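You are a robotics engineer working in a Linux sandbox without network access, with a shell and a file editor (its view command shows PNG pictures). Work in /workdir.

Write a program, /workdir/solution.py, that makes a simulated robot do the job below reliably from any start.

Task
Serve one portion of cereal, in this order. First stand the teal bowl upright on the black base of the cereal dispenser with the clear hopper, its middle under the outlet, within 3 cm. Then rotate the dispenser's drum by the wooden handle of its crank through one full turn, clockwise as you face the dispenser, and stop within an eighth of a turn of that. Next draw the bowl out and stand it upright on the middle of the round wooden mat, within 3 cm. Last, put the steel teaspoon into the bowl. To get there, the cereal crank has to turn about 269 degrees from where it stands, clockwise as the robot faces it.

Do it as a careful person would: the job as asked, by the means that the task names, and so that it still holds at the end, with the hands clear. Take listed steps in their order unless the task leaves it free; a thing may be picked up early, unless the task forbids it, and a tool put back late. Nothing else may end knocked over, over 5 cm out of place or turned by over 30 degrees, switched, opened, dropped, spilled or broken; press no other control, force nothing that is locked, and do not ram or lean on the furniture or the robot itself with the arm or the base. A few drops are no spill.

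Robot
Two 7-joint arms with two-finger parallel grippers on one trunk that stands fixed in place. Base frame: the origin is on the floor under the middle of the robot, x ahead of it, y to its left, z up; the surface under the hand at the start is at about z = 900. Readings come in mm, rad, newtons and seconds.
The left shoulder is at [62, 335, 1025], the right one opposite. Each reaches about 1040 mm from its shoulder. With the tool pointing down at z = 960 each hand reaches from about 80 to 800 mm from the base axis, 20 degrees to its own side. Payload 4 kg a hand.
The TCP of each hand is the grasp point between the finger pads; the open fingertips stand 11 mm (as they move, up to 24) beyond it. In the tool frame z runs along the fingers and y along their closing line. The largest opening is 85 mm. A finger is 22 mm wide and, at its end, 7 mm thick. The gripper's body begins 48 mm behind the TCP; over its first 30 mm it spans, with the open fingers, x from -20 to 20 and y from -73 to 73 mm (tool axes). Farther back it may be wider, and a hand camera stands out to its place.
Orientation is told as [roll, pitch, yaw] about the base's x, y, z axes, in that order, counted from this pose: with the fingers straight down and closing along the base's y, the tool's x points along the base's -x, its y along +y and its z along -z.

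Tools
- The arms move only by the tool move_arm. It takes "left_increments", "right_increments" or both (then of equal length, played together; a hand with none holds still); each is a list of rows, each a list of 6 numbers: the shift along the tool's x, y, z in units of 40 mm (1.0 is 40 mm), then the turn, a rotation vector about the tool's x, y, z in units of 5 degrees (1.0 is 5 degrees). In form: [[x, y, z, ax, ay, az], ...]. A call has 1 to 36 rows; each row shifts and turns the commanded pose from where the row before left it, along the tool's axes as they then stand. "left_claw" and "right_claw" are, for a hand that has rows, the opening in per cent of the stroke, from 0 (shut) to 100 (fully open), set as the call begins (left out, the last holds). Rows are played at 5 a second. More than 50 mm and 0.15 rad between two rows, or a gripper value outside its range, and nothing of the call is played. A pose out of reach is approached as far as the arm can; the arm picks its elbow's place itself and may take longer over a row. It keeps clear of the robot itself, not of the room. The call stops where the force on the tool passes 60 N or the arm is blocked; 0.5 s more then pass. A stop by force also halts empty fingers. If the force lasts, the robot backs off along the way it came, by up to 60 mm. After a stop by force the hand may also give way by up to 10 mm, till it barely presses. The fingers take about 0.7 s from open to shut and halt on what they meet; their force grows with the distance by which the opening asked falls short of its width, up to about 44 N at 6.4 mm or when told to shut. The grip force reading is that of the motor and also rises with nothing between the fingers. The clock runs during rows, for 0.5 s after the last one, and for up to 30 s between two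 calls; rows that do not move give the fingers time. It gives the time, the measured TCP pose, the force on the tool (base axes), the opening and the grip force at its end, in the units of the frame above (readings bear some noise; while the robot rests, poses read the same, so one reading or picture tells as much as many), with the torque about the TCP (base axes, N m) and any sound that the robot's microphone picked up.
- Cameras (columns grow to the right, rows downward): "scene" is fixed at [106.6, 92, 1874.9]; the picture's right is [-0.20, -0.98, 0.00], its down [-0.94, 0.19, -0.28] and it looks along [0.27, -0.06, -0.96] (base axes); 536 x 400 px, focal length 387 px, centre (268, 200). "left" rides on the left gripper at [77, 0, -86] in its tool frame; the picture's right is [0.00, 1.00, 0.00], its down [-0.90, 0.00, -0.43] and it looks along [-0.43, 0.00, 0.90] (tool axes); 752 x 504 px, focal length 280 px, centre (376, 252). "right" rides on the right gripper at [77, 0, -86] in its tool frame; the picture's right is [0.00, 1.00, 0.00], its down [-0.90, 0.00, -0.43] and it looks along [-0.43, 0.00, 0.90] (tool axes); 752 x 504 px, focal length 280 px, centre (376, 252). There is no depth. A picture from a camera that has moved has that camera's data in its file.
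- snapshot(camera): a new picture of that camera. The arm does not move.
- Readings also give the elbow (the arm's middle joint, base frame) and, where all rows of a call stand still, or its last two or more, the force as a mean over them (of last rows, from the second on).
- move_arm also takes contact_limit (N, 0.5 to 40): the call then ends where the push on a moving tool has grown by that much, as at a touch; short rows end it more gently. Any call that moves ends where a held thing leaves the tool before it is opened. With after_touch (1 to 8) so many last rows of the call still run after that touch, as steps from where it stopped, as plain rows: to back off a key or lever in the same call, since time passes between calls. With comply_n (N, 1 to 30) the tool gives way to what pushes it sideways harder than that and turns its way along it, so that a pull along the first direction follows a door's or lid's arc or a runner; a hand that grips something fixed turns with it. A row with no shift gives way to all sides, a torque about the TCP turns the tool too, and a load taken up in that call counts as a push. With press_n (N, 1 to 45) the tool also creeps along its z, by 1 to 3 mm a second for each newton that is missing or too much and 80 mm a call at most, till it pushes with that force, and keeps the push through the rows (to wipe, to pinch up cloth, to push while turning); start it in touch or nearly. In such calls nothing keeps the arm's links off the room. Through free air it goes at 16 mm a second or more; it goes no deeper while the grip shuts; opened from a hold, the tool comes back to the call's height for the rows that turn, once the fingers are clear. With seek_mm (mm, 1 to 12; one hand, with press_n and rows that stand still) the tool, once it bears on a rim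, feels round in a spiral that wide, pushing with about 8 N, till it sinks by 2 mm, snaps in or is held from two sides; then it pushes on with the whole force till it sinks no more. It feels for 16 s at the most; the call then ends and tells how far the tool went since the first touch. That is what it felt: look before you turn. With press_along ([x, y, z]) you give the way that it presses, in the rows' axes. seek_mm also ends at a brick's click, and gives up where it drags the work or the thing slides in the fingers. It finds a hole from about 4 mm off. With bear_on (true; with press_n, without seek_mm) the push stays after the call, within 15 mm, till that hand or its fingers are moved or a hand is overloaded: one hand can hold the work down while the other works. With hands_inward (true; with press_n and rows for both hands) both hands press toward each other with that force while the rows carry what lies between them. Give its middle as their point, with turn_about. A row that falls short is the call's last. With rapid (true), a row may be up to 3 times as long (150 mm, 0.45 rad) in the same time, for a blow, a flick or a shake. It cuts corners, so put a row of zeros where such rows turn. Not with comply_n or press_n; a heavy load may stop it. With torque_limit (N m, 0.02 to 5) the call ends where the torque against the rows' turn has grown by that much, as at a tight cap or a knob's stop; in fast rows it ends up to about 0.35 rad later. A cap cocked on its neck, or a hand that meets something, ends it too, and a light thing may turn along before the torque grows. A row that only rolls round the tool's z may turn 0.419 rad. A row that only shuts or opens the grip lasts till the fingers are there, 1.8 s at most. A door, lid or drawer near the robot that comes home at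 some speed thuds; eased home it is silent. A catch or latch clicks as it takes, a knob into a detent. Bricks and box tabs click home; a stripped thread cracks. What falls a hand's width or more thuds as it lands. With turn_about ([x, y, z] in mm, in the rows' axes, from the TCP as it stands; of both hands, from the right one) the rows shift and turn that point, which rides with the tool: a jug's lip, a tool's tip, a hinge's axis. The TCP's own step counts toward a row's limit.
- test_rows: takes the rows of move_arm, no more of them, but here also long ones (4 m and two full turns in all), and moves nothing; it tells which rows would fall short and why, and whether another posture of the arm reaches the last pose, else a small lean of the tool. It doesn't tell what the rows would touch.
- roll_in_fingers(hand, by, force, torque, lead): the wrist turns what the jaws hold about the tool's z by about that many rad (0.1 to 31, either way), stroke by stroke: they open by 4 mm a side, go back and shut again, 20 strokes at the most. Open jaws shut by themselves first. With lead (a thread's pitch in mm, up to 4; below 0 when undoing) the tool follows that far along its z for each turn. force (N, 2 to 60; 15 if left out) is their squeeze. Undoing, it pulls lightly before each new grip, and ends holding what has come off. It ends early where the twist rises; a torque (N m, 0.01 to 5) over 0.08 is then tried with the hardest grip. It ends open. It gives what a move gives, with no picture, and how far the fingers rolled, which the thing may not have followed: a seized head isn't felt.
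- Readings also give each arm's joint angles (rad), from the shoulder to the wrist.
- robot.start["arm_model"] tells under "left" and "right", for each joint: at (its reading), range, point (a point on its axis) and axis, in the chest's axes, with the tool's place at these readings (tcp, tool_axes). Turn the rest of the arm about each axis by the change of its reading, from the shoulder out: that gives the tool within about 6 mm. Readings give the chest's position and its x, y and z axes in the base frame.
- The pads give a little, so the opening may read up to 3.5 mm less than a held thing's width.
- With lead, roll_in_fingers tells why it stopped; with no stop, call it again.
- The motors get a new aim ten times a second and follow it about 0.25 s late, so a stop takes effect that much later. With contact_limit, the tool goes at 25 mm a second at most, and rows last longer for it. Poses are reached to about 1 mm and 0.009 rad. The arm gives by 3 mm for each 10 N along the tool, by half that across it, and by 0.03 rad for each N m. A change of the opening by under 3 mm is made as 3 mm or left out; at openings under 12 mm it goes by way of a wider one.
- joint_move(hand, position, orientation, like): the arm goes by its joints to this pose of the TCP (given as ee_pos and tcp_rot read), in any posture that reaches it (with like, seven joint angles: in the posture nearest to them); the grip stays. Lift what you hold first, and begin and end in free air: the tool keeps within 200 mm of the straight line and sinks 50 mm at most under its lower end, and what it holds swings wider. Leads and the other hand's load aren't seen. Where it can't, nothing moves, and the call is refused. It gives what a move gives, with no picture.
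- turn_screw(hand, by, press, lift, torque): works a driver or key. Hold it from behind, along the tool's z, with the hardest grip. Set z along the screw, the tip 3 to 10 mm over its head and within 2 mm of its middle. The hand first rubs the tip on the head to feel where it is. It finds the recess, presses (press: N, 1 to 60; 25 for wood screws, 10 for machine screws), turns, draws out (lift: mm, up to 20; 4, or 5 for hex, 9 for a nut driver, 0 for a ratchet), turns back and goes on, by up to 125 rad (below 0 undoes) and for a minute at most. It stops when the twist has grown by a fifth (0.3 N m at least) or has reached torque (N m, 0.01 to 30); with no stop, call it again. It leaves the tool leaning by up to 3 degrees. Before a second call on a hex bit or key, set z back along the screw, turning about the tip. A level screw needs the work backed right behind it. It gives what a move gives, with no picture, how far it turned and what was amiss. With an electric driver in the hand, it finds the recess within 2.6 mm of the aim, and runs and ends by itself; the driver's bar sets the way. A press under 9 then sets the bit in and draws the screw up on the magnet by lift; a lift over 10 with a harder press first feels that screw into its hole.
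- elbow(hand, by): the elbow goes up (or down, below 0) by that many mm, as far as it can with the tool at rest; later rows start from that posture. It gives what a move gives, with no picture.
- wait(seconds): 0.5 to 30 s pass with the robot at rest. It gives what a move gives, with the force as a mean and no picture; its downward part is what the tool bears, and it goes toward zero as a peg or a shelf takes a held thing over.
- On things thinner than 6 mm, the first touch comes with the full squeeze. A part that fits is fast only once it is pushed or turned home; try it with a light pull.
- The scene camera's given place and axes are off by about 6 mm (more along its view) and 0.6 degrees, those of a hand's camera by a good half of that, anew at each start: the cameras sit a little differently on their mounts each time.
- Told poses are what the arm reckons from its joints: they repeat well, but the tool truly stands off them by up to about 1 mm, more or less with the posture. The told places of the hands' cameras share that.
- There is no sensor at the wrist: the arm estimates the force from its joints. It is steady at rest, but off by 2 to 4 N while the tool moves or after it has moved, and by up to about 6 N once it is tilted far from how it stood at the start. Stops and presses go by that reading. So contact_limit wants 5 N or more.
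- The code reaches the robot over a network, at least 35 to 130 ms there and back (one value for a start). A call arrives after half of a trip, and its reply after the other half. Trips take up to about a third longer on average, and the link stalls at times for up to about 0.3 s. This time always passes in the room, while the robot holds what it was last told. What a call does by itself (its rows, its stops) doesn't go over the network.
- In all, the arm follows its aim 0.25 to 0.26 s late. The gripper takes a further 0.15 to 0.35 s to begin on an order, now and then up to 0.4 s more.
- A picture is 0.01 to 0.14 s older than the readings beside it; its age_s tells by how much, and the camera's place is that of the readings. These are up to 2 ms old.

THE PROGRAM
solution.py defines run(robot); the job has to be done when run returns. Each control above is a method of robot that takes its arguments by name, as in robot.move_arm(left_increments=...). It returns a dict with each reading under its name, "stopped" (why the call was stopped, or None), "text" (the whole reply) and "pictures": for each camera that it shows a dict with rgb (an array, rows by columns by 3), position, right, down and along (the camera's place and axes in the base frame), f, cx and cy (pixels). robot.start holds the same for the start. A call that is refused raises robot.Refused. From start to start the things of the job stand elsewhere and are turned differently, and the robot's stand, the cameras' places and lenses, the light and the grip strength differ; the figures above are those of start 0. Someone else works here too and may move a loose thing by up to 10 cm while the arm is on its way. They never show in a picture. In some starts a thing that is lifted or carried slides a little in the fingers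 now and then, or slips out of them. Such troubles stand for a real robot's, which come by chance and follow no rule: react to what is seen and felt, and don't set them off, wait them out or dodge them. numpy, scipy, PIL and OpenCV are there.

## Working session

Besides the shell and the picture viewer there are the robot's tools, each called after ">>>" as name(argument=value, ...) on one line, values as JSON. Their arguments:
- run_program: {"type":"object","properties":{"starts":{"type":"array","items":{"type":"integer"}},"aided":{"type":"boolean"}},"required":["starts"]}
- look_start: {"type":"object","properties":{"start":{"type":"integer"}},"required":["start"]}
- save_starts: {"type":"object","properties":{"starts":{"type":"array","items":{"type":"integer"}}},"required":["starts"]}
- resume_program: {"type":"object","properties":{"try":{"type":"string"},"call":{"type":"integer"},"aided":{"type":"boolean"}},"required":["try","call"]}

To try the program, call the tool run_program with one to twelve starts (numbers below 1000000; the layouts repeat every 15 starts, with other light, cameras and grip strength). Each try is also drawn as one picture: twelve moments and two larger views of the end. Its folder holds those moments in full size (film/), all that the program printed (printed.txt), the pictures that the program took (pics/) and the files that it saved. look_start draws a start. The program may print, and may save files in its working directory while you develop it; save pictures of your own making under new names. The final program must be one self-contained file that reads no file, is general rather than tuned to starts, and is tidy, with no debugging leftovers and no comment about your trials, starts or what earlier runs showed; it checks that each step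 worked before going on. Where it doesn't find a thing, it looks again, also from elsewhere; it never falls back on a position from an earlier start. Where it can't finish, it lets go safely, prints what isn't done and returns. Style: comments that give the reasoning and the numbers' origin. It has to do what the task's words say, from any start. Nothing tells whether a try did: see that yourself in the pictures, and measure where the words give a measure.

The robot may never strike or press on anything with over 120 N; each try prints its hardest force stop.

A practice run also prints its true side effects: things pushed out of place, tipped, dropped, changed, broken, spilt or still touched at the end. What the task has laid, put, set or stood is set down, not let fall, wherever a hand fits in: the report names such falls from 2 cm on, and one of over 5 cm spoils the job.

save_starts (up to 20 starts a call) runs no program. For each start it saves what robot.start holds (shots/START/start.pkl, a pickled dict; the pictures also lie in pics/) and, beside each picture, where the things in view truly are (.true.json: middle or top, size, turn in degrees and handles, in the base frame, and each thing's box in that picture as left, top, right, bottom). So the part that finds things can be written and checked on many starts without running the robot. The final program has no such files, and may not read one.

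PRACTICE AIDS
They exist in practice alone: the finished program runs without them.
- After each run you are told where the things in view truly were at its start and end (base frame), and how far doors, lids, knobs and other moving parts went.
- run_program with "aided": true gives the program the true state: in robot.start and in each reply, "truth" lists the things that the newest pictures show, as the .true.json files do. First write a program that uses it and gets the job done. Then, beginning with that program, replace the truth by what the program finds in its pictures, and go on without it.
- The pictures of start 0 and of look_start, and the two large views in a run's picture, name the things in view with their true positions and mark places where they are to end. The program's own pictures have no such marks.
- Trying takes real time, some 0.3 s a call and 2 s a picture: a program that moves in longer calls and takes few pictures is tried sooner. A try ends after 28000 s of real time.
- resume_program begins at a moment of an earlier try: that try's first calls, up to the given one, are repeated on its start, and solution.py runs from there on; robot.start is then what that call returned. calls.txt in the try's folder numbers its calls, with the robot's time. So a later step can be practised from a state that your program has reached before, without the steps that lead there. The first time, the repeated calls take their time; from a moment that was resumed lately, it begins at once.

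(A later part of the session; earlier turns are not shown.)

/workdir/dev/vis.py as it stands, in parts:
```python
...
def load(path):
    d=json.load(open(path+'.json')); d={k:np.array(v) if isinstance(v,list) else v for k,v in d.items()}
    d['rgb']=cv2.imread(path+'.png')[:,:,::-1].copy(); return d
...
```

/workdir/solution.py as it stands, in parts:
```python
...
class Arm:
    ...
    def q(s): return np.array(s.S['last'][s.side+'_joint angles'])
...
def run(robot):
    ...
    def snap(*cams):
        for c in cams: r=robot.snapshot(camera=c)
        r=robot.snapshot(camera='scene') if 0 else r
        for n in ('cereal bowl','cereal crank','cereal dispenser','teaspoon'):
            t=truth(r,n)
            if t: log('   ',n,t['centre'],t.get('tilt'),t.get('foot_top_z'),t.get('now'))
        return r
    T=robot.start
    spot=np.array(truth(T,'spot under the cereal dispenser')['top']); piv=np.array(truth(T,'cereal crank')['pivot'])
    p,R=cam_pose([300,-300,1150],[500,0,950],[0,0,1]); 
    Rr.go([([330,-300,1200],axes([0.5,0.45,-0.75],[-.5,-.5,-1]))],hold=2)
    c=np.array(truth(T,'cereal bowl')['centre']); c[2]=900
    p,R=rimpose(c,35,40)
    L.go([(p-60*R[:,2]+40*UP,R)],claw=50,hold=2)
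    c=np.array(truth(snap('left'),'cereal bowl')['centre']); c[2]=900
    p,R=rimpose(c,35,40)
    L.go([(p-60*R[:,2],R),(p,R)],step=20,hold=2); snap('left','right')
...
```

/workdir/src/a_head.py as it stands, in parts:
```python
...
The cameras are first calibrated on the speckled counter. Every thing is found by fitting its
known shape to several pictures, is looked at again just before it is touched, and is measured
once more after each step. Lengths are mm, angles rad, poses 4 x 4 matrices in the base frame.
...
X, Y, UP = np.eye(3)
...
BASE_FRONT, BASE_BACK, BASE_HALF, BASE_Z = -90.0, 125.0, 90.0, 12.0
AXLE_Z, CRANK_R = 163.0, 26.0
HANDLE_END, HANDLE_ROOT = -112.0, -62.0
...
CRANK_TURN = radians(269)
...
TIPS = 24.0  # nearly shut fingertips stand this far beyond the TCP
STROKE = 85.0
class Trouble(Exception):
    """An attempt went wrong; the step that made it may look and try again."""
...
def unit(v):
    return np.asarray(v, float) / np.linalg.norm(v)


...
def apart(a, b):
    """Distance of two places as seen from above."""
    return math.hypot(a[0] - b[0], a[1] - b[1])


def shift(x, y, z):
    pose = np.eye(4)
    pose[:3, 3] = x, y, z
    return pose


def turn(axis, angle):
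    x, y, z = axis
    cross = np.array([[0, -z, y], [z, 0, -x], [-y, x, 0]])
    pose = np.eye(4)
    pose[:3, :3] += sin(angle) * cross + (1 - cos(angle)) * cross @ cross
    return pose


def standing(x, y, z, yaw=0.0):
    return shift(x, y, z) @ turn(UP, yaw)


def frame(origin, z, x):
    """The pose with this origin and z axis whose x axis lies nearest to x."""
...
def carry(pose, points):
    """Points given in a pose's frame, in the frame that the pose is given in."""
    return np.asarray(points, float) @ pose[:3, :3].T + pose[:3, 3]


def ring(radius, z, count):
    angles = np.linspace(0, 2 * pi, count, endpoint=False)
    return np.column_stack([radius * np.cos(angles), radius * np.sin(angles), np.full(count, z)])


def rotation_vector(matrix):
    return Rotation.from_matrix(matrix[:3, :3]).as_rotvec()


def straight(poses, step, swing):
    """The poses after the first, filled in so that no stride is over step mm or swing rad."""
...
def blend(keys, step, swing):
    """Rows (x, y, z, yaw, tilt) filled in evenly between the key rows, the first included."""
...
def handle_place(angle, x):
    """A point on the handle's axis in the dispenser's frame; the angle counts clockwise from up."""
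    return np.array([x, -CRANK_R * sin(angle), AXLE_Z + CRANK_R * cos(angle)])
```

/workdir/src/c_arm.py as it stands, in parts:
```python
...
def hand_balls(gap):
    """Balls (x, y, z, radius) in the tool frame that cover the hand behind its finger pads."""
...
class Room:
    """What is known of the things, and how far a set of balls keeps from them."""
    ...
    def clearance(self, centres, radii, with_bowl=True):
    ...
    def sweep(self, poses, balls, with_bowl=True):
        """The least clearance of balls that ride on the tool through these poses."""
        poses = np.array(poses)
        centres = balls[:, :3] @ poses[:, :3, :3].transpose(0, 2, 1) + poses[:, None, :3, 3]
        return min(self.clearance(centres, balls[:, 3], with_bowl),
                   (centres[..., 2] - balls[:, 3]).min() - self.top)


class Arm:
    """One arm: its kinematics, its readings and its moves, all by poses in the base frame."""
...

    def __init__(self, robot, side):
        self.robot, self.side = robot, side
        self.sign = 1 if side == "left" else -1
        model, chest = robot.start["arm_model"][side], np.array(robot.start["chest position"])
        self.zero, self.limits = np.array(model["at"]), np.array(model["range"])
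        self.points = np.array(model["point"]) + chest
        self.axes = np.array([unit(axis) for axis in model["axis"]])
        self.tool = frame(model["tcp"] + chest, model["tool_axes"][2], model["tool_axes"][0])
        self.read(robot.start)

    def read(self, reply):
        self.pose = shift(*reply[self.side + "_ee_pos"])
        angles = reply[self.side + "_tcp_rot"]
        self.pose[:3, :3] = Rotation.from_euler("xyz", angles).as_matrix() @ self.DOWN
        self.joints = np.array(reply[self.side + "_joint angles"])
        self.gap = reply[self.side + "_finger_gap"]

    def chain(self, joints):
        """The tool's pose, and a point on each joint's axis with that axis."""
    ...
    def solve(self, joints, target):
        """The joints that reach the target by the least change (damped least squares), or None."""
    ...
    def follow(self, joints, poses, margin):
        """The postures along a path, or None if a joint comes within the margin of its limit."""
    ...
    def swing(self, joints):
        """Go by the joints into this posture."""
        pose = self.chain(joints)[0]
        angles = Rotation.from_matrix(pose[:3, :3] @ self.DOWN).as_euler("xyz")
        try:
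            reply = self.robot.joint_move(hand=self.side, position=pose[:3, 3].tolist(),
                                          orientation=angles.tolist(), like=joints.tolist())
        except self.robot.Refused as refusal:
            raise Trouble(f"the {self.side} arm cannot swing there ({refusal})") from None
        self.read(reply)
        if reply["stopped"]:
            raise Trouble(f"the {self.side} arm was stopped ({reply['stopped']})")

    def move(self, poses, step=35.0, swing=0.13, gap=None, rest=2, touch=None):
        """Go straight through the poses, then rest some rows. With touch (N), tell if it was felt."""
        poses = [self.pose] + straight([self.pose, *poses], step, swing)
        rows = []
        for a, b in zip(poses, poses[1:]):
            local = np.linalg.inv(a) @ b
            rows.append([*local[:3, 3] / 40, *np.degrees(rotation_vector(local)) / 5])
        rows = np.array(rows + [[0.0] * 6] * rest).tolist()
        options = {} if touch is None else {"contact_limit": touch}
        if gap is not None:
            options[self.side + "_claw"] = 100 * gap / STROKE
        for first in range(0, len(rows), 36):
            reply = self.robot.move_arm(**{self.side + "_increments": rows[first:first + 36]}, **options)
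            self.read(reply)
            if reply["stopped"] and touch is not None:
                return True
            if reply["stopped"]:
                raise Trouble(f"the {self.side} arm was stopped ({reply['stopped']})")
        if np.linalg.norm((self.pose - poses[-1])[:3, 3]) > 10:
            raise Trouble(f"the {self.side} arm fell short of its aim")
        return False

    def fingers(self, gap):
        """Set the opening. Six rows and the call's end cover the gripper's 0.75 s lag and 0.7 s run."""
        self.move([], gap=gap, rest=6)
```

```bash
cd /workdir; cat > src/d_job.py <<'E'
# ------------------------------------------------------------------ the job

ATTEMPTS = 6  # per step
LANE = -175.0  # here, in front of the dispenser, the bowl's rim is clear of the base and crank
CARRY_Z = BASE_Z + 9  # the bowl travels just high enough to clear the base and the mat
# Held level, the bowl would bring the hand's upper knuckle against the drum housing. Tipped
# 12 degrees toward the hand it leaves about 20 mm there, and its far rim passes under the outlet.
TIP = radians(12)
BOWL_GAP, CRANK_GAP, SPOON_GAP = 40.0, 52.0, 28.0  # openings before the grip
SPOON_HOLD = 70.0  # the spoon is held here, from its tip: the fingers then still fit in the bowl
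EMPTY_GAP = 1.2  # shut fingers read 0 when empty, 2.7 on the bowl's wall and 7 on the spoon


def rim_grip(side, tip=0.0):
    """The tool in the frame of a bowl whose x axis points to the hand; side is the camera's.

    The pads take the top 26 mm of the wall, whose middle lies at radius 64.6 and height 47.3.
    """
    along = -np.array([sin(WALL_LEAN + tip), 0, cos(WALL_LEAN + tip)])
    return frame(np.array([64.6, 0, 47.3]) - (TIPS - 13) * along, along, side * Y)


def bowl_at(x, y, z, yaw, tip):
    """A bowl that would stand at x, y, z, tipped about the edge of its foot toward the hand."""
    return standing(x, y, z, yaw) @ shift(FOOT_R, 0, 0) @ turn(Y, tip) @ shift(-FOOT_R, 0, 0)


def spoon_at(x, y, z, yaw, rise):
    """The spoon's frame moved to where it is held, with its handle raised by an angle."""
    return standing(x, y, z, yaw) @ turn(Y, -rise)


def backed(pose, distance):
    return pose @ shift(0, 0, -distance)


def raised(pose, height):
    return shift(0, 0, height) @ pose


class Job:
    def __init__(self, robot):
        self.robot = robot
        self.room = Room()
        self.arms = Arm(robot, "left"), Arm(robot, "right")
        self.eyes = Eyes(robot, self.room, self.arms)
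        self.survey_views = []
        self.crank_start = None

    # ---------------------------------------------------------- getting about

    def other(self, arm):
        return self.arms[arm is self.arms[0]]

    def clearances(self, arm, track, with_bowl=True, count=None):
        """For each posture, how far the arm (or its first balls) keeps from room and other arm."""
        others, other_radii = self.other(arm).balls(self.other(arm).joints)
        result = []
        for joints in track:
            centres, radii = (part[:count] for part in arm.balls(joints))
            between = np.linalg.norm(centres[:, None] - others, axis=2) - radii[:, None] - other_radii
            result.append(min(self.room.clearance(centres, radii, with_bowl), between.min(),
                              (centres[:, 2] - radii).min() - self.room.top))
        return result

    def rest_pose(self, arm):
        """High over the counter's front, aside, the camera turned to the middle of the work."""
        return (shift(300, arm.sign * 330, self.room.top + 400) @ turn(UP, -arm.sign * radians(25))
                @ turn(Y, -radians(25)) @ turn(UP, arm.sign * pi / 2) @ turn(Y, pi))

    def route(self, arm, goal):
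        """Postures that lead clear of everything to the goal, straight or by a stop; or None."""
        lifted = [arm.solve(joints, raised(arm.chain(joints)[0], 130)) for joints in (arm.joints, goal)]
        rest = next(iter(arm.postures(self.rest_pose(arm))), None)
        for stops in ([], lifted[1:], lifted[:1], lifted, [rest], [lifted[0], rest, lifted[1]]):
            if any(stop is None or arm.margin(stop) < 0.05 for stop in stops):
                continue
            legs = list(zip([arm.joints, *stops], [*stops, goal]))
            free = self.clearances(arm, np.vstack([np.linspace(a, b, 12) for a, b in legs]))
            if min(free) > min(35, free[0] - 3, free[-1] - 3):
                # In pieces of 0.8 rad a joint move has no cause to leave the way checked here.
                return [joints for a, b in legs for joints in
                        np.linspace(a, b, 2 + int(abs(b - a)[:6].max() / 0.8))[1:]]
        return None

    def begin(self, options, need=15.0):
        """Bring a hand to the start of the first option (arm, path, ...) that it can follow whole."""
        for margin in (0.25, 0.06):
            for option in itertools.islice(options(), 120):
                arm, path = option[:2]
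                for joints in arm.postures(path[0])[:4]:
                    track = arm.follow(joints, path, margin)
                    if not track or self.clearances(arm, track[:1])[0] < need:
                        continue
                    route = (min(self.clearances(arm, track[::3], False, Arm.LINK_BALLS)) > 20
                             and self.route(arm, joints))
                    if not route:
                        continue
                    for stop in route:
                        arm.swing(stop)
                    if arm.reaches(path):
                        return option
                    break
        raise Trouble("no way was found that the arms can go")

    def go(self, arm, pose):
        if np.linalg.norm(arm.pose - pose) > 5:
            self.begin(lambda: [(arm, [pose])])

    def rest(self, *arms):
        for arm in arms or self.arms:
            self.go(arm, self.rest_pose(arm))

    def withdraw(self, arm):
        """Draw the open fingers back off what they held, then out by the roomiest way."""
        first = backed(arm.pose, 38)
        ways = [UP, -arm.pose[:3, 2], UP - arm.pose[:3, 2]]
        if self.room.dispenser is not None:
            ways += [unit(way) - self.room.dispenser[:3, 0] for way in ways]
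        best, balls = None, hand_balls(arm.gap)
        for way in ways:
            path = straight([arm.pose, first, shift(*110 * unit(way)) @ first], 20, 1)
            room = sum(min(self.room.sweep([pose], balls), 60) for pose in path)
            if arm.follow(arm.joints, path, 0.03) and (best is None or room > best[0]):
                best = room, path
        arm.move(best[1] if best else [first], step=25)

    def look_at(self, target, distance, directions, arms=None):
        """A picture of the target from the first (azimuth, elevation) that a hand can take up."""
        def options():
            for azimuth, elevation in directions:
                toward = carry(turn(UP, azimuth) @ turn(Y, -elevation), X)
                sight = frame(target + distance * toward, -toward, carry(turn(UP, azimuth + pi / 2), X))
                for arm in arms or sorted(self.arms, key=lambda arm: -arm.sign * target[1]):
                    # Turned 10 degrees, the target lies mid-way in what the fingers leave free.
                    poses = [sight @ turn(UP, roll) @ turn(Y, radians(10)) @ shift(*-HAND_CAMERA)
                             for roll in np.arange(6) * pi / 3]
                    for pose in sorted(poses, key=lambda pose: -pose[:3, 0] @ arm.pose[:3, 0]):
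                        yield arm, [pose]
        return self.eyes.look(self.begin(options, need=35.0)[0].side)

    # ---------------------------------------------------------- finding things

    def survey(self):
        """Look over the counter from several poses, calibrate, and find what stands on it."""
        room, eyes = self.room, self.eyes
        views = eyes.first_views()
        for arm in self.arms:
            # 400 mm up the hands are above everything on the counter, whose tallest is 362.
            x, y, _ = arm.pose[:3, 3]
            lifted = shift(min(x, 330) - x, 0, 0) @ raised(arm.pose, room.top + 400 - arm.pose[2, 3])
            arm.move([shift(0, 0, 60) @ arm.pose, lifted], rest=0, strict=False)
        for arm in self.arms:
            self.rest(arm)
        for arm in self.arms:
            for x, y, lean, yaw in ((320, 150, 24, 20), (400, 110, 15, 90)):
                self.go(arm, shift(x, arm.sign * y, room.top + 400) @ turn(Y, -radians(lean))
                        @ turn(UP, arm.sign * radians(yaw)) @ turn(Y, pi))
                views += eyes.look(arm.side)
            self.rest(arm)
        views += eyes.look("left", "right", "scene")
        eyes.calibrate(views)
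        self.survey_views = views
        room.dispenser, room.crank = eyes.dispenser(views)
        room.crock, room.press = eyes.crock(views), eyes.press(views)
        self.crank_start = room.crank
        self.measure_dispenser()
        self.crank_start = room.crank

    def measure_dispenser(self):
        """Look at the dispenser from front left and front right; returns these views."""
        room, views = self.room, []
        front = math.atan2(*-room.dispenser[1::-1, 0])
        for arm in self.arms:
            directions = [(front - arm.sign * radians(azimuth), radians(elevation))
                          for elevation in (40, 50, 30) for azimuth in (35, 20, 50, 5)]
            views += self.look_at(carry(room.dispenser, [-60, 0, 80]), 320, directions, [arm])
            self.rest(arm)
        room.dispenser, room.crank = self.eyes.dispenser(views, room.dispenser)
        return views

    def find(self, finder, name):
        """Find a thing with both hands at rest; failing that, from further places."""
        self.rest()
        views = self.eyes.look("left", "right", "scene")
        found = finder(views)
        for x, y in ((-230, 0), (-260, 250), (-260, -250), (-30, 0)):
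            if found is not None:
                break
            front = math.atan2(*-self.room.dispenser[1::-1, 0])
            directions = [(front + radians(turned), radians(55)) for turned in (0, 30, -30)]
            views += self.look_at(carry(self.room.dispenser, [x, y, 0]), 400, directions)
            self.rest()
            found = finder(views)
        if found is None:
            raise Trouble(f"the {name} is nowhere to be seen")
        return found

    def find_bowl(self):
        bowl = self.find(self.eyes.bowl, "bowl")
        self.room.bowl = bowl[:3, 3]
        return bowl

    # ---------------------------------------------------------- the bowl

    def at_dispenser(self, place):
        x, y, _ = carry(np.linalg.inv(self.room.dispenser), place)
        return x > LANE + 20 and abs(y) < BASE_HALF + FOOT_R

    def bowl_holds(self, arm, side, place):
        """The ways (cost, yaw, tip) in which a hand has room to hold a bowl standing there."""
        front = math.atan2(*-self.room.dispenser[1::-1, 0])
        under = self.at_dispenser(place)
        holds, balls = [], hand_balls(BOWL_GAP)
        for turned, tip in itertools.product(np.radians(range(-130, 131, 10)), (0, TIP)[:1 + under]):
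            open_hand = standing(*place, front + turned) @ rim_grip(side, tip)
            lifted = raised(bowl_at(*place, front + turned, tip) @ rim_grip(side), 9)
            free = self.room.sweep([lifted, open_hand, backed(open_hand, 40)], balls, False)
            postures = arm.postures(open_hand) if free > 4 else []
            if postures:
                # From the front the hand stays clear of things at the sides that it has not seen.
                cost = 0.6 * abs(turned) - min(free, 25) / 8 - 2 * min(arm.margin(postures[0]), 0.4)
                holds.append((cost, front + turned, tip))
        return holds

    def bowl_keys(self, source, target, first, last, via):
        """Key rows of a carry: in and out of the dispenser straight, between them by a via."""
        room, height = self.room, self.room.top + CARRY_Z
        lanes = []
        for place, hold in ((source, first), (target, last)):
            y = carry(np.linalg.inv(room.dispenser), place)[1]
            lanes.append([[*carry(room.dispenser, [LANE, y, 0])[:2], height, *hold]]
                         if self.at_dispenser(place) else [])
        if lanes[0] and lanes[1] and first == last:
            lanes = [[], []]
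        middle = [] if via is None else [[*carry(room.dispenser, via)[:2], height,
                                          (first[0] + last[0]) / 2, 0]]
        return [[*source[:2], height, *first], *lanes[0], *middle, *lanes[1], [*target[:2], height, *last]]

    def bowl_options(self, source, target):
        pairs = []
        for arm, side in itertools.product(self.arms, (1, -1)):
            for a, b in itertools.product(*(self.bowl_holds(arm, side, place) for place in (source, target))):
                if abs(a[1] - b[1]) < radians(150):
                    pairs.append((a[0] + b[0] + 0.5 * abs(a[1] - b[1]), arm, side, a[1:], b[1:]))
        pairs.sort(key=lambda pair: pair[0])
        rim = np.column_stack([ring(RIM_R - 3, RIM_Z - 3, 16), np.full(16, 3)])
        vias = [None] + [(x, y, 0) for x in (-210, -260, -310, -350) for y in (110, 0, -110)]

        def options():
            for _, arm, side, first, last in pairs[:400]:
                grip, balls = rim_grip(side), hand_balls(0)
                for via in vias:
                    keys = self.bowl_keys(source, target, first, last, via)
                    bowls = [bowl_at(*key) for key in blend(keys, 25, 0.15)]
                    free = [min(self.room.sweep(part, rim, False),
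                                self.room.sweep([bowl @ grip for bowl in part], balls, False))
                            for part in (bowls, bowls[:1], bowls[-1:])]
                    if free[0] > min(20, free[1] - 3, free[2] - 3):
                        hand = standing(*source, first[0]) @ rim_grip(side, first[1])
                        above = raised(backed(hand, 90), 0 if first[1] else 40)
                        path = straight([above, above, backed(hand, 45), hand, bowls[0] @ grip], 40, 0.15)
                        yield arm, path + [bowl @ grip for bowl in bowls], side, first, last, via
                        break
        return options

    def bowl_in_hand(self, arm, side):
        """The tool's pose in the frame of the bowl that it holds, measured afresh."""
        if arm.gap < EMPTY_GAP:
            raise Trouble("the bowl is not in the fingers")
        bowl = self.eyes.held_bowl(self.eyes.look(arm.side), arm.pose @ np.linalg.inv(rim_grip(side)))
        if bowl is None:
            raise Trouble("the bowl is not seen in the fingers")
        bowl = frame(bowl[:3, 3], bowl[:3, 2], arm.pose[:3, 3] - bowl[:3, 3])
        return np.linalg.inv(bowl) @ arm.pose

    def move_bowl(self, target, renew):
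        """Take the bowl by its rim and stand it at the target; renew() gives the target afresh."""
        room = self.room
        bowl = self.find_bowl()
        for _ in range(4):
            source = room.bowl
            arm, _, side, first, last, via = self.begin(self.bowl_options(source, target))
            arm.fingers(BOWL_GAP)
            views = []
            # Someone may move the bowl while the hand comes: look from afar and from close by.
            for distance in (None, 45):
                hand = frame(bowl[:3, 3], bowl[:3, 2], carry(turn(UP, first[0]), X)) @ rim_grip(side, first[1])
                if distance:
                    arm.move([backed(hand, distance)], step=25)
                views += self.eyes.look(arm.side)
                seen = self.eyes.bowl(views[-1:], bowl)
                if seen is None or apart(seen[:3, 3], source) > 15:
                    break
                bowl = seen
            else:
                break
            if distance:
                self.withdraw(arm)
            bowl = self.find_bowl()
        else:
            raise Trouble("the bowl does not stay where it was seen")
        hand = frame(bowl[:3, 3], bowl[:3, 2], carry(turn(UP, first[0]), X)) @ rim_grip(side, first[1])
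        try:
            if arm.move([hand], step=12, touch=10):
                raise Trouble("the fingers met something above the bowl's rim")
            arm.fingers(0)
            if arm.gap < EMPTY_GAP:
                raise Trouble("the fingers shut beside the bowl's rim")
            room.bowl = None
            keys = self.bowl_keys(bowl[:3, 3], target, first, last, via)
            grip = rim_grip(side)
            arm.move([bowl_at(*keys[0]) @ grip], step=7)
            # The bowl may slide in the fingers, so it is measured before every leg.
            for index in range(1, len(keys)):
                grip = self.bowl_in_hand(arm, side)
                if index == len(keys) - 1:
                    keys[-1][:2] = (target := renew(target))[:2]
                arm.move([bowl_at(*key) @ grip for key in blend(keys[index - 1:index + 1], 18, 0.07)], step=19)
            grip = self.bowl_in_hand(arm, side)
            arm.move([raised(bowl_at(*target, *last) @ grip, 6)], step=8)
            self.set_down(arm, 14)
            room.bowl = target
            arm.move([standing(*target, last[0]) @ rim_grip(side, last[1])], step=6, rest=0)
        except Trouble:
            self.free_bowl(arm)
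            raise
        finally:
            self.withdraw(arm)

    def set_down(self, arm, depth):
        """Lower what is held until it is felt to stand, by at most the depth, and let go."""
        arm.move([raised(arm.pose, -depth)], step=2.5, rest=0, touch=5)
        arm.fingers(BOWL_GAP)

    def free_bowl(self, arm):
        """After trouble: stand the bowl, if it is still held, on level ground, and open the hand."""
        if EMPTY_GAP < arm.gap < 15:
            x = carry(np.linalg.inv(self.room.dispenser), arm.pose[:3, 3])[0]
            if self.at_dispenser(arm.pose[:3, 3] + RIM_R * self.room.dispenser[:3, 0]):
                way = min(0, LANE - FOOT_R - x) * self.room.dispenser[:3, 0]
                arm.move([shift(*way) @ arm.pose], step=12, touch=20)
            self.set_down(arm, CARRY_Z + 15)
        arm.fingers(BOWL_GAP)

    def bowl_under_outlet(self):
        self.move_bowl(carry(self.room.dispenser, [0, 0, BASE_Z]), lambda target: target)
        self.rest()
        bowl = self.eyes.bowl(self.measure_dispenser())
        self.check_bowl(bowl, carry(self.room.dispenser, [0, 0, BASE_Z]), 15, "the outlet")

    def check_bowl(self, bowl, place, tolerance, name):
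        if bowl is None:
            raise Trouble("the bowl is not to be seen")
        self.room.bowl = bowl[:3, 3]
        off, tilt = apart(bowl[:3, 3], place), math.degrees(math.acos(min(1, bowl[2, 2])))
        if off > tolerance or tilt > 6:
            raise Trouble(f"the bowl stands {off:.0f} mm from {name} and leans {tilt:.0f} degrees")
        print(f"The bowl stands {off:.0f} mm from {name}.")

    def place_on_mat(self, mat):
        """The mat's middle, or up to 12 mm off it where the rim would come too near a neighbour."""
        rim = np.column_stack([ring(RIM_R - 3, RIM_Z - 3, 24), np.full(24, 3)])
        places = [mat + offset for radius in (0, 6, 12) for offset in ring(radius, 0, 8)]
        return max(places, key=lambda place: min(self.room.sweep([raised(shift(*place), 11)], rim, False), 18)
                   - 0.3 * apart(place, mat))

    def bowl_onto_mat(self):
        room = self.room
        room.mat = self.find(self.eyes.mat, "mat")

        def renew(target):
            mat = self.eyes.mat(self.eyes.look("left", "right", "scene"), room.mat)
            if mat is None or apart(mat, room.mat) < 10:
                return target
            room.mat = mat
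            return self.place_on_mat(mat)
        self.move_bowl(self.place_on_mat(room.mat), renew)
        self.check_mat()

    def check_mat(self):
        room = self.room
        self.rest()
        views = self.eyes.look("left", "right", "scene")
        mat = self.eyes.mat(views, room.mat)
        room.mat = room.mat if mat is None else mat
        self.check_bowl(self.eyes.bowl(views), room.mat, 22, "the mat's middle")

    # ---------------------------------------------------------- the crank

    def crank_pose(self, angle, roll):
        """The tool round the handle's outer 33 mm, turning with it. At roll 0 the camera lies
        outward and the fingers shut along the handle's way."""
        outward = handle_place(angle + roll, 0) - AXLE_Z * UP
        return self.room.dispenser @ frame(handle_place(angle, HANDLE_END + 10), X, outward)

    def crank_arc(self, goal, roll):
        count = 2 + int(abs(goal - self.room.crank) / 0.1)
        return [self.crank_pose(angle, roll) for angle in np.linspace(self.room.crank, goal, count)]

    def crank_done(self):
        """How far the crank has come from its first stand, counted from -45 to 315 degrees."""
        return (self.room.crank - self.crank_start + pi / 4) % (2 * pi) - pi / 4

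    def turn_crank(self):
        room = self.room
        self.rest()
        left_to_turn = CRANK_TURN - self.crank_done()

        def options():
            for off, half, arm in itertools.product((0, -15, 15, -30, 30, -45, 45, -70, 70), (0, 180), self.arms[::-1]):
                roll = radians(off + half)
                arc = self.crank_arc(room.crank + left_to_turn, roll)
                ends = backed(arc[0], 90), backed(arc[-1], 90)
                # The hand's own grip on the handle is no collision: only its body counts.
                if room.sweep(arc + list(ends), hand_balls(CRANK_GAP)[hand_balls(0)[:, 2] < -30]) > 8:
                    yield arm, [ends[0], backed(arc[0], 45), *arc[::2], arc[-1], ends[1]], roll
        arm, _, roll = self.begin(options)
        arm.fingers(CRANK_GAP)
        self.eyes.look(arm.side, self.other(arm).side)
        arc = self.crank_arc(room.crank + left_to_turn, roll)
        try:
            arm.move([backed(arc[0], 45)], rest=0)
            if arm.move([arc[0]], step=12, touch=8):
                raise Trouble("the fingers met the crank before they were round its handle")
            # The handle is 20 mm thick; a little under that gives the lightest grip, about 20 N.
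            arm.fingers(17.5)
            if not 18.5 < arm.gap < 26:
                raise Trouble("the fingers did not shut on the crank's handle")
            arm.move(arc)
            room.crank += left_to_turn
        finally:
            arm.fingers(CRANK_GAP)
            arm.move([backed(arm.pose, 90)], step=20)
            self.rest()
            self.eyes.bowl(self.measure_dispenser())
        done = math.degrees(self.crank_done())
        if abs(self.crank_done() - CRANK_TURN) > radians(15):
            raise Trouble(f"the crank has turned {done:.0f} degrees")
        print(f"The crank has turned {done:.0f} degrees.")

    # ---------------------------------------------------------- the spoon

    def spoon_keys(self, spoon, yaw):
        """Key rows from the counter into the bowl: low across, level over the rim, then head down.

        In the end the head is at the bottom and the handle, rising by 30 degrees, 3 mm over the rim.
        """
        room = self.room
        held, first = carry(spoon, [SPOON_HOLD, 0, 0]), math.atan2(*spoon[1::-1, 0])
        inside = carry(standing(*room.bowl, yaw), [38, 0, 0])
        # 45 mm clears the low things on a counter, such as a brush.
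        low, high = room.top + 45, room.bowl[2] + RIM_Z + 9
        keys = [[*held, first, 0]]
        if apart(held, room.bowl) > 180:
            near = room.bowl[:2] + 170 * unit((held - room.bowl)[:2])
            keys += [[*held[:2], low, first, 0], [*near, low, yaw, 0], [*near, high, yaw, 0]]
        else:
            keys += [[*held[:2], high, first, 0]]
        return keys + [[*inside[:2], high, yaw, 0], [*inside[:2], room.bowl[2] + 44, yaw, radians(30)]]

    def spoon_options(self, spoon):
        first = math.atan2(*spoon[1::-1, 0])
        choices, balls = [], hand_balls(SPOON_GAP)
        for side, lean in itertools.product((1, -1), np.radians([0, 12, -12, 24, -24])):
            # The lower corner of the 22 mm wide fingertips comes to the counter.
            grip = (shift(0, 0, 11 * abs(sin(lean))) @ turn(Y, lean) @ frame((0, 0, TIPS), -UP, side * X))
            hand = spoon @ shift(SPOON_HOLD, 0, 0) @ grip
            above = raised(hand, 110)
            at_spoon = self.room.sweep([hand, raised(hand, 55), above], balls)
            for arm in self.arms if at_spoon > 3 else ():
                if not (arm.postures(hand) and arm.postures(above)):
                    continue
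                for yaw in first + np.radians(range(-240, 241, 20)):
                    end = spoon_at(*self.spoon_keys(spoon, yaw)[-1]) @ grip
                    at_bowl = self.room.sweep([end, raised(end, 25)], balls, False)
                    if at_bowl > 10 and arm.postures(end):
                        cost = (0.4 * abs(yaw - first) + 6 * abs(lean) + 2 * (1 + end[2, 2])
                                - min(at_spoon, 25) / 6 - min(at_bowl, 40) / 20)
                        choices.append((cost, arm, grip, yaw, min(at_spoon, at_bowl)))
        choices.sort(key=lambda choice: choice[0])

        def options():
            for _, arm, grip, yaw, at_ends in choices:
                path = [spoon_at(*key) @ grip for key in blend(self.spoon_keys(spoon, yaw), 35, 0.2)]
                if self.room.sweep(path, balls, False) > min(20, at_ends - 3):
                    yield arm, [raised(path[0], 110), raised(path[0], 55), *path], grip, yaw
        return options

    def spoon_into_bowl(self):
        room = self.room
        self.rest()
        spoon = self.eyes.spoon(self.eyes.look("left", "right", "scene"))
        for _ in range(4):
            arm, path, grip, yaw = self.begin(self.spoon_options(spoon))
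            arm.fingers(SPOON_GAP)
            planned = spoon
            for height in (None, 50):
                if height:
                    arm.move([raised(spoon @ shift(SPOON_HOLD, 0, 0) @ grip, height)], step=25)
                spoon = self.eyes.spoon(self.eyes.look(arm.side), spoon)
                if np.linalg.norm(spoon - planned) > 12:
                    break
            else:
                break
            arm.move([path[0]])
        yaw += math.atan2(*spoon[1::-1, 0]) - math.atan2(*planned[1::-1, 0])
        keys = self.spoon_keys(spoon, yaw)
        hand = spoon_at(*keys[0]) @ grip
        try:
            arm.move([raised(hand, 9)], step=15)
            touched = arm.move([raised(hand, -5)], step=1.5, rest=0, touch=5)
            sunk = arm.pose[2, 3] - hand[2, 3]
            log('touch', touched, sunk)
            arm.move([raised(arm.pose, 1.5)], rest=1)
            arm.fingers(0)
            self.eyes.look(arm.side)
            if not 3 < arm.gap < 14:
                raise Trouble("the fingers did not shut on the spoon's handle")
            arm.move([spoon_at(*key) @ grip for key in blend(keys[:2], 8, 0.1)])
            self.eyes.look(arm.side, self.other(arm).side)
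            arm.move([spoon_at(*key) @ grip for key in blend(keys[1:-1], 25, 0.12)])
            self.eyes.look(arm.side, self.other(arm).side)
            touched = arm.move([spoon_at(*key) @ grip for key in blend(keys[-2:], 4, 0.07)], touch=6)
            self.eyes.look(arm.side)
            arm.fingers(20)
            self.eyes.look(arm.side)
        finally:
            arm.fingers(20)
            self.withdraw(arm)
        self.eyes.look(arm.side)
        for arm in self.arms:
            self.rest()
            back = math.atan2(*(arm.points[1] - room.bowl)[1::-1])
            self.look_at(room.bowl + 30 * UP, 280, [(back + radians(a), radians(e)) for e in (70, 60, 50) for a in (0, 30, -30)], [arm])
        self.rest()


def run(robot):
    job = Job(robot)
    steps = (("look over the counter", job.survey),
             ("stand the bowl under the outlet", job.bowl_under_outlet),
             ("turn the crank", job.turn_crank),
             ("stand the bowl on the mat", job.bowl_onto_mat),
             ("put the spoon into the bowl", job.spoon_into_bowl))
    for index, (name, step) in enumerate(steps):
        for _ in range(ATTEMPTS):
            try:
                log('STEP', name)
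                step()
                break
            except Trouble as trouble:
                print(f"Trying to {name}: {trouble}.")
                log('TROUBLE', trouble)
        else:
            print("Not done:", "; ".join(name for name, _ in steps[index:]))
            return
    print("Done.")
E
python3 - <<'E'
import re
p='/workdir/src/c_arm.py'; s=open(p).read()
s=s.replace('''    def __init__(self, robot, side):
        self.robot, self.side''','''    def __init__(self, robot, side):
        self.robot, self.side''')
s=s.replace('''yaw = 0

''','''yaw = 0
    LINK_BALLS = 16  # so many of the arm's balls, the first ones, cover upper arm and forearm

''',1)
old=s[s.index('    def move(self'):s.index('    def fingers')]
new='''    def rows(self, poses):
        """The tool-frame increments that lead from where the tool is through the poses."""
        steps = [np.linalg.inv(a) @ b for a, b in zip([self.pose, *poses], poses)]
        return [(step[:3, 3] / 40).tolist() + (np.degrees(rotation_vector(step)) / 5).tolist()
                for step in steps]

    def reaches(self, path):
        """Whether the robot itself finds the whole path in reach; it takes 36 rows to test."""
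        picks = np.unique(np.linspace(0, len(path) - 1, 36).round().astype(int))
        rows = self.rows([path[index] for index in picks])
        return len(path) == 1 or "every row is in reach" in self.robot.test_rows(
            **{self.side + "_increments": rows})["text"]

    def move(self, poses, step=35.0, gap=None, rest=2, touch=None, strict=True):
        """Go straight through the poses, then rest some rows. With touch (N), tell if it was felt."""
        poses = straight([self.pose, *poses], step, 0.13)
        rows = self.rows(poses) + [[0.0] * 6] * rest
        options = {} if touch is None else {"contact_limit": touch}
        if gap is not None:
            options[self.side + "_claw"] = 100 * gap / STROKE
        for first in range(0, len(rows), 36):
            reply = self.robot.move_arm(**{self.side + "_increments": rows[first:first + 36]}, **options)
            self.read(reply)
            if reply["stopped"] and touch is not None:
                return True
            if reply["stopped"]:
                raise Trouble(f"the {self.side} arm was stopped ({reply['stopped']})")
        if strict and poses and np.linalg.norm((self.pose - poses[-1])[:3, 3]) > 12:
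            raise Trouble(f"the {self.side} arm fell short of its aim")
        return False

'''
s=s.replace(old,new); open(p,'w').write(s)
E
cat > src/b_stub.py <<'E'
HAND_CAMERA = np.array([77.0, 0.0, -86.0])
class Eyes:
    def __init__(s,robot,room,arms): s.robot,s.room,s.arms=robot,room,arms; s.T={}; s.note(robot.start)
    def note(s,r):
        for t in r['truth']: s.T[t['name']]=t
    def first_views(s): return [1,2]
    def look(s,*cams):
        for c in cams: s.note(s.robot.snapshot(camera=c))
        return list(cams)
    def calibrate(s,v): pass
    def dispenser(s,v,g=None):
        t=s.T['spot under the cereal dispenser']; c=s.T['cereal crank']
        return standing(*t['top'][:2],900,radians(t['yaw']+90)),radians(c['now'])
    def crock(s,v):
        t=s.T['water crock']; return standing(*t['centre'][:2],900,radians(t['yaw']+90))@shift(31,0,0)
    def press(s,v):
        t=s.T.get('sandwich press plate')
        return t and standing(*t['handles'][0][:2],900,radians(s.T['water crock']['yaw']+90))@shift(160,0,0)
    def bowl(s,v,g=None):
        t=s.T['cereal bowl']; return shift(*t['centre'][:2],t['foot_top_z'][0])
    def held_bowl(s,v,g): return g
    def mat(s,v,g=None): return np.array([*s.T['trivet']['centre'][:2],910.])
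    def spoon(s,v,g=None):
        t=s.T['teaspoon']; return standing(*t['centre'][:2],900,radians(t['yaw']+180))@shift(-64,0,0)


E
cat > src/z_debug.py <<'E'


# ---- development wrapper
import json, time, sys
def log(*a):
    with open('log.txt','a') as f: print(*a,file=f)
class Spy:
    def __init__(s,r): s.r=r; s.start=r.start; s.Refused=r.Refused; s.n=0; s.t0=time.time(); s.last=r.start
    def __getattr__(s,name):
        def call(**k):
            s.n+=1
            who=' '.join(f.f_code.co_name for f in [sys._getframe(i) for i in (3,2)])
            try: r=getattr(s.r,name)(**k)
            except s.Refused as e:
                log(s.n,name,'REFUSED',e); raise
            if name=='snapshot':
                p=r['pictures'][k['camera']]
                with open('views.jsonl','a') as f:
                    f.write(json.dumps(dict(n=s.n,camera=k['camera'],who=who,step=getattr(log,'step',''),position=list(map(float,p['position'])),truth=r.get('truth'),
                        state={a:b for a,b in s.last.items() if a.startswith(('left_','right_')) or a=='t'}))+'\n')
                T={t['name']:t for t in r.get('truth') or []}
                log(s.n,'snap',k['camera'],*[(n[-5:],T[n]['centre'],T[n].get('tilt',T[n].get('now'))) for n in ('cereal bowl','teaspoon') if n in T])
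            elif name=='test_rows': log(s.n,'test',r['text'][:300])
            else:
                s.last=r; h=k.get('hand') or ('left' if 'left_increments' in k else 'right')
                log(s.n,name,who,h,'t',r['t'],'real',round(time.time()-s.t0),r[h+'_ee_pos'],'F',r[h+'_ft_force'],'gap',r[h+'_finger_gap'],'q',np.round(r[h+'_joint angles'],1).tolist(),
                    ('dq %.2f'%abs(np.array(k['like'])-r[h+'_joint angles']).max()) if 'like' in k else '',(r['stopped'] or '')[:110],*[f'{a}={b}' for a,b in r.items() if 'sound' in a or 'heard' in a])
            return r
        return call
_run=run
def run(robot): _run(Spy(robot))
E
cat src/a_head.py src/b_stub.py src/c_arm.py src/d_job.py src/z_debug.py > solution.py
cat > dev/fake.py <<'E'
"""Kinematic stand-in for the robot, to check the planner offline with the truth stub."""
import sys,pickle,json,os,time,numpy as np
os.chdir('/tmp'); G={}; exec(open('/workdir/solution.py').read(),G)
from scipy.spatial.transform import Rotation
class Fake:
    class Refused(Exception): pass
    def __init__(s,n):
        s.start=pickle.load(open(f'/workdir/shots/{n}/start.pkl','rb')); T={}
        for c in ['scene','left','right']:
            for t in json.load(open(f'/workdir/shots/{n}/pics/000_{c}.true.json'))['things']: T.setdefault(t['name'],t)
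        sp=T['crock spigot']; yaw=T['spot under the cereal dispenser']['yaw']; F=G['standing'](*sp['pivot'][:2],0,np.radians(yaw+90))
        T['water crock']=dict(name='water crock',centre=G['carry'](F,[129,0,0]),yaw=yaw); T['sandwich press plate']=dict(name='sandwich press plate',handles=[G['carry'](F,[-27,680,0])])
        s.T=T; s.start['truth']=list(T.values()); s.state={k:v for k,v in s.start.items() if k not in('pictures','text')}
        s.A={h:G['Arm'](s,h) for h in ('left','right')}; s.held=None
    def put(s,h,q):
        P=s.A[h].chain(q)[0]; s.state=dict(s.state)
        s.state[h+'_joint angles']=q.tolist(); s.state[h+'_ee_pos']=P[:3,3].round(1).tolist(); s.state[h+'_tcp_rot']=Rotation.from_matrix(P[:3,:3]@np.diag([-1,1,-1])).as_euler('xyz').tolist(); s.A[h].read(s.state)
    def joint_move(s,hand,position,orientation,like): s.put(hand,np.array(like)); return s.state
    def test_rows(s,**k): return {'text':'every row is in reach'}
    def snapshot(s,camera): return dict(truth=list(s.T.values()),pictures={camera:dict(position=[0,0,0])})
    def move_arm(s,**k):
        h='left' if 'left_increments' in k else 'right'; a=s.A[h]; P=a.pose; q=a.joints
        for r in k[h+'_increments']:
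            assert np.linalg.norm(r[:3])*40<=50 and np.radians(np.linalg.norm(r[3:])*5)<=.15
            D=np.eye(4); D[:3,3]=np.array(r[:3])*40; D[:3,:3]=Rotation.from_rotvec(np.radians(r[3:])*5).as_matrix(); P=P@D
            n=a.solve(q,P); q=q if n is None else n
        s.put(h,q)
        if h+'_claw' in k:
            g=k[h+'_claw']*.85; z=a.pose[2,3]
            if g==0 and z>935: g=2.7; s.held=True
            elif g==0: g=7
            elif g<19: g=20; s.T['cereal crank']['now']=360
            elif s.held:
                s.held=None; c=a.pose[:3,3]+68*G['unit'](a.pose[:3,2]*[1,1,0]); s.T['cereal bowl'].update(centre=c,foot_top_z=[911])
            s.state[h+'_finger_gap']=g
        return s.state
for n in map(int,sys.argv[1:]):
    if os.path.exists('log.txt'): os.remove('log.txt')
    print('==',n); t=time.time(); J=G['Job']; ob=J.begin
    def b(self,o,need=15.,ob=ob):
        t=time.time(); r=ob(self,o,need)
        if len(r)>2: print('   ',r[0].side,[np.degrees(x).round().tolist() if isinstance(x,(float,tuple)) and len(np.atleast_1d(x))<3 else (np.degrees(np.arcsin(x[0,2])).round(),x[0,0].round()) if isinstance(x,np.ndarray) else x for x in r[2:]],'%.1fs'%(time.time()-t))
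        return r
    J.begin=b; G['ATTEMPTS']=1; G['run'](Fake(n)); J.begin=ob; print('   %.1f s'%(time.time()-t), open('log.txt').read().count('joint_move'),'swings')
E
python3 dev/fake.py 0 1 2 3 4 5 6 7 8 9 10 11 12 13 14 2>&1 | grep -v "^The\|^Done" | sed 's/np.float64//g'
```

```text
== 0
Traceback (most recent call last):
  File "/workdir/dev/fake.py", line 44, in <module>
    J.begin=b; G['ATTEMPTS']=1; G['run'](Fake(n)); J.begin=ob; print('   %.1f s'%(time.time()-t), open('log.txt').read().count('joint_move'),'swings')
                                ~~~~~~~~^^^^^^^^^
  File "<string>", line 950, in run
  File "<string>", line 911, in run
  File "<string>", line 520, in survey
  File "<string>", line 129, in look
  File "<string>", line 938, in call
TypeError: Object of type ndarray is not JSON serializable
```

```bash
cd /workdir; ls; ls src dev; wc -l src/* dev/*; cat src/a_head.py
```

```text
dev
mont.py
pics
runs
sh.py
shots
solution.py
src
start0
summ.py
dev:
fake.py
kin.py
lib0.py
lib1.py
vis.py

src:
a_head.py
b_stub.py
c_arm.py
d_job.py
z_debug.py
  121 src/a_head.py
   26 src/b_stub.py
  214 src/c_arm.py
  558 src/d_job.py
   31 src/z_debug.py
   44 dev/fake.py
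   25 dev/kin.py
   44 dev/lib0.py
   43 dev/lib1.py
   25 dev/vis.py
 1131 total
"""Serve one portion of cereal: bowl under the outlet, crank round, bowl onto the mat, spoon in.

The cameras are first calibrated on the speckled counter. Every thing is found by fitting its
known shape to several pictures, is looked at again just before it is touched, and is measured
once more after each step. Lengths are mm, angles rad, poses 4 x 4 matrices in the base frame.
The sizes of the things and of the hand were read off rectified close-up pictures.
"""
import itertools
import math
from math import cos, pi, radians, sin

import cv2
import numpy as np
from scipy.optimize import least_squares
from scipy.spatial.transform import Rotation

X, Y, UP = np.eye(3)

# Bowl: outer (radius, height) from foot to rim. Its wall leans out by 25 degrees at the rim.
BOWL = ((30.0, 0.0), (50.0, 21.0), (62.0, 38.0), (72.0, 59.0))
FOOT_R, (RIM_R, RIM_Z), WALL_LEAN = BOWL[0][0], BOWL[-1], radians(25)
MAT_R, MAT_Z = 75.0, 10.0
# Dispenser. Its frame lies on the counter under the outlet, x pointing to its back.
BASE_FRONT, BASE_BACK, BASE_HALF, BASE_Z = -90.0, 125.0, 90.0, 12.0
AXLE_Z, CRANK_R = 163.0, 26.0
HANDLE_END, HANDLE_ROOT = -112.0, -62.0
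# The task gives 269 degrees as the way from where the crank stands to the drum's full turn.
CRANK_TURN = radians(269)
# Spoon. Its frame lies on the counter under the tip of its head, x pointing along the handle.
SPOON_LENGTH, HEAD_LENGTH, HEAD_WIDTH, STEM_WIDTH = 128.0, 40.0, 26.0, 8.0
TIPS = 24.0  # nearly shut fingertips stand this far beyond the TCP
STROKE = 85.0


class Trouble(Exception):
    """An attempt went wrong; the step that made it may look and try again."""


# ------------------------------------------------------------------ geometry

def unit(v):
    return np.asarray(v, float) / np.linalg.norm(v)


def wrap(angle):
    return (angle + pi) % (2 * pi) - pi


def apart(a, b):
    """Distance of two places as seen from above."""
    return math.hypot(a[0] - b[0], a[1] - b[1])


def shift(x, y, z):
    pose = np.eye(4)
    pose[:3, 3] = x, y, z
    return pose


def turn(axis, angle):
    x, y, z = axis
    cross = np.array([[0, -z, y], [z, 0, -x], [-y, x, 0]])
    pose = np.eye(4)
    pose[:3, :3] += sin(angle) * cross + (1 - cos(angle)) * cross @ cross
    return pose


def standing(x, y, z, yaw=0.0):
    return shift(x, y, z) @ turn(UP, yaw)


def frame(origin, z, x):
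    """The pose with this origin and z axis whose x axis lies nearest to x."""
    z = unit(z)
    x = unit(x - z * np.dot(x, z))
    pose = shift(*origin)
    pose[:3, :3] = np.column_stack([x, np.cross(z, x), z])
    return pose


def carry(pose, points):
    """Points given in a pose's frame, in the frame that the pose is given in."""
    return np.asarray(points, float) @ pose[:3, :3].T + pose[:3, 3]


def ring(radius, z, count):
    angles = np.linspace(0, 2 * pi, count, endpoint=False)
    return np.column_stack([radius * np.cos(angles), radius * np.sin(angles), np.full(count, z)])


def rotation_vector(matrix):
    return Rotation.from_matrix(matrix[:3, :3]).as_rotvec()


def straight(poses, step, swing):
    """The poses after the first, filled in so that no stride is over step mm or swing rad."""
    dense = []
    for a, b in zip(poses, poses[1:]):
        way, spin = b[:3, 3] - a[:3, 3], rotation_vector(a[:3, :3].T @ b[:3, :3])
        angle = np.linalg.norm(spin)
        count = max(1, math.ceil(max(np.linalg.norm(way) / step, angle / swing)))
        dense += [shift(*way * k / count) @ a @ turn(spin / max(angle, 1e-9), angle * k / count)
                  for k in range(1, count + 1)]
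    return dense


def blend(keys, step, swing):
    """Rows (x, y, z, yaw, tilt) filled in evenly between the key rows, the first included."""
    keys = np.array(keys, float)
    dense = [keys[0]]
    for a, b in zip(keys, keys[1:]):
        count = math.ceil(max(np.linalg.norm((b - a)[:3]) / step, abs(b - a)[3:].max() / swing))
        dense += [a + (b - a) * k / count for k in range(1, count + 1)]
    return dense


def handle_place(angle, x):
    """A point on the handle's axis in the dispenser's frame; the angle counts clockwise from up."""
    return np.array([x, -CRANK_R * sin(angle), AXLE_Z + CRANK_R * cos(angle)])
```

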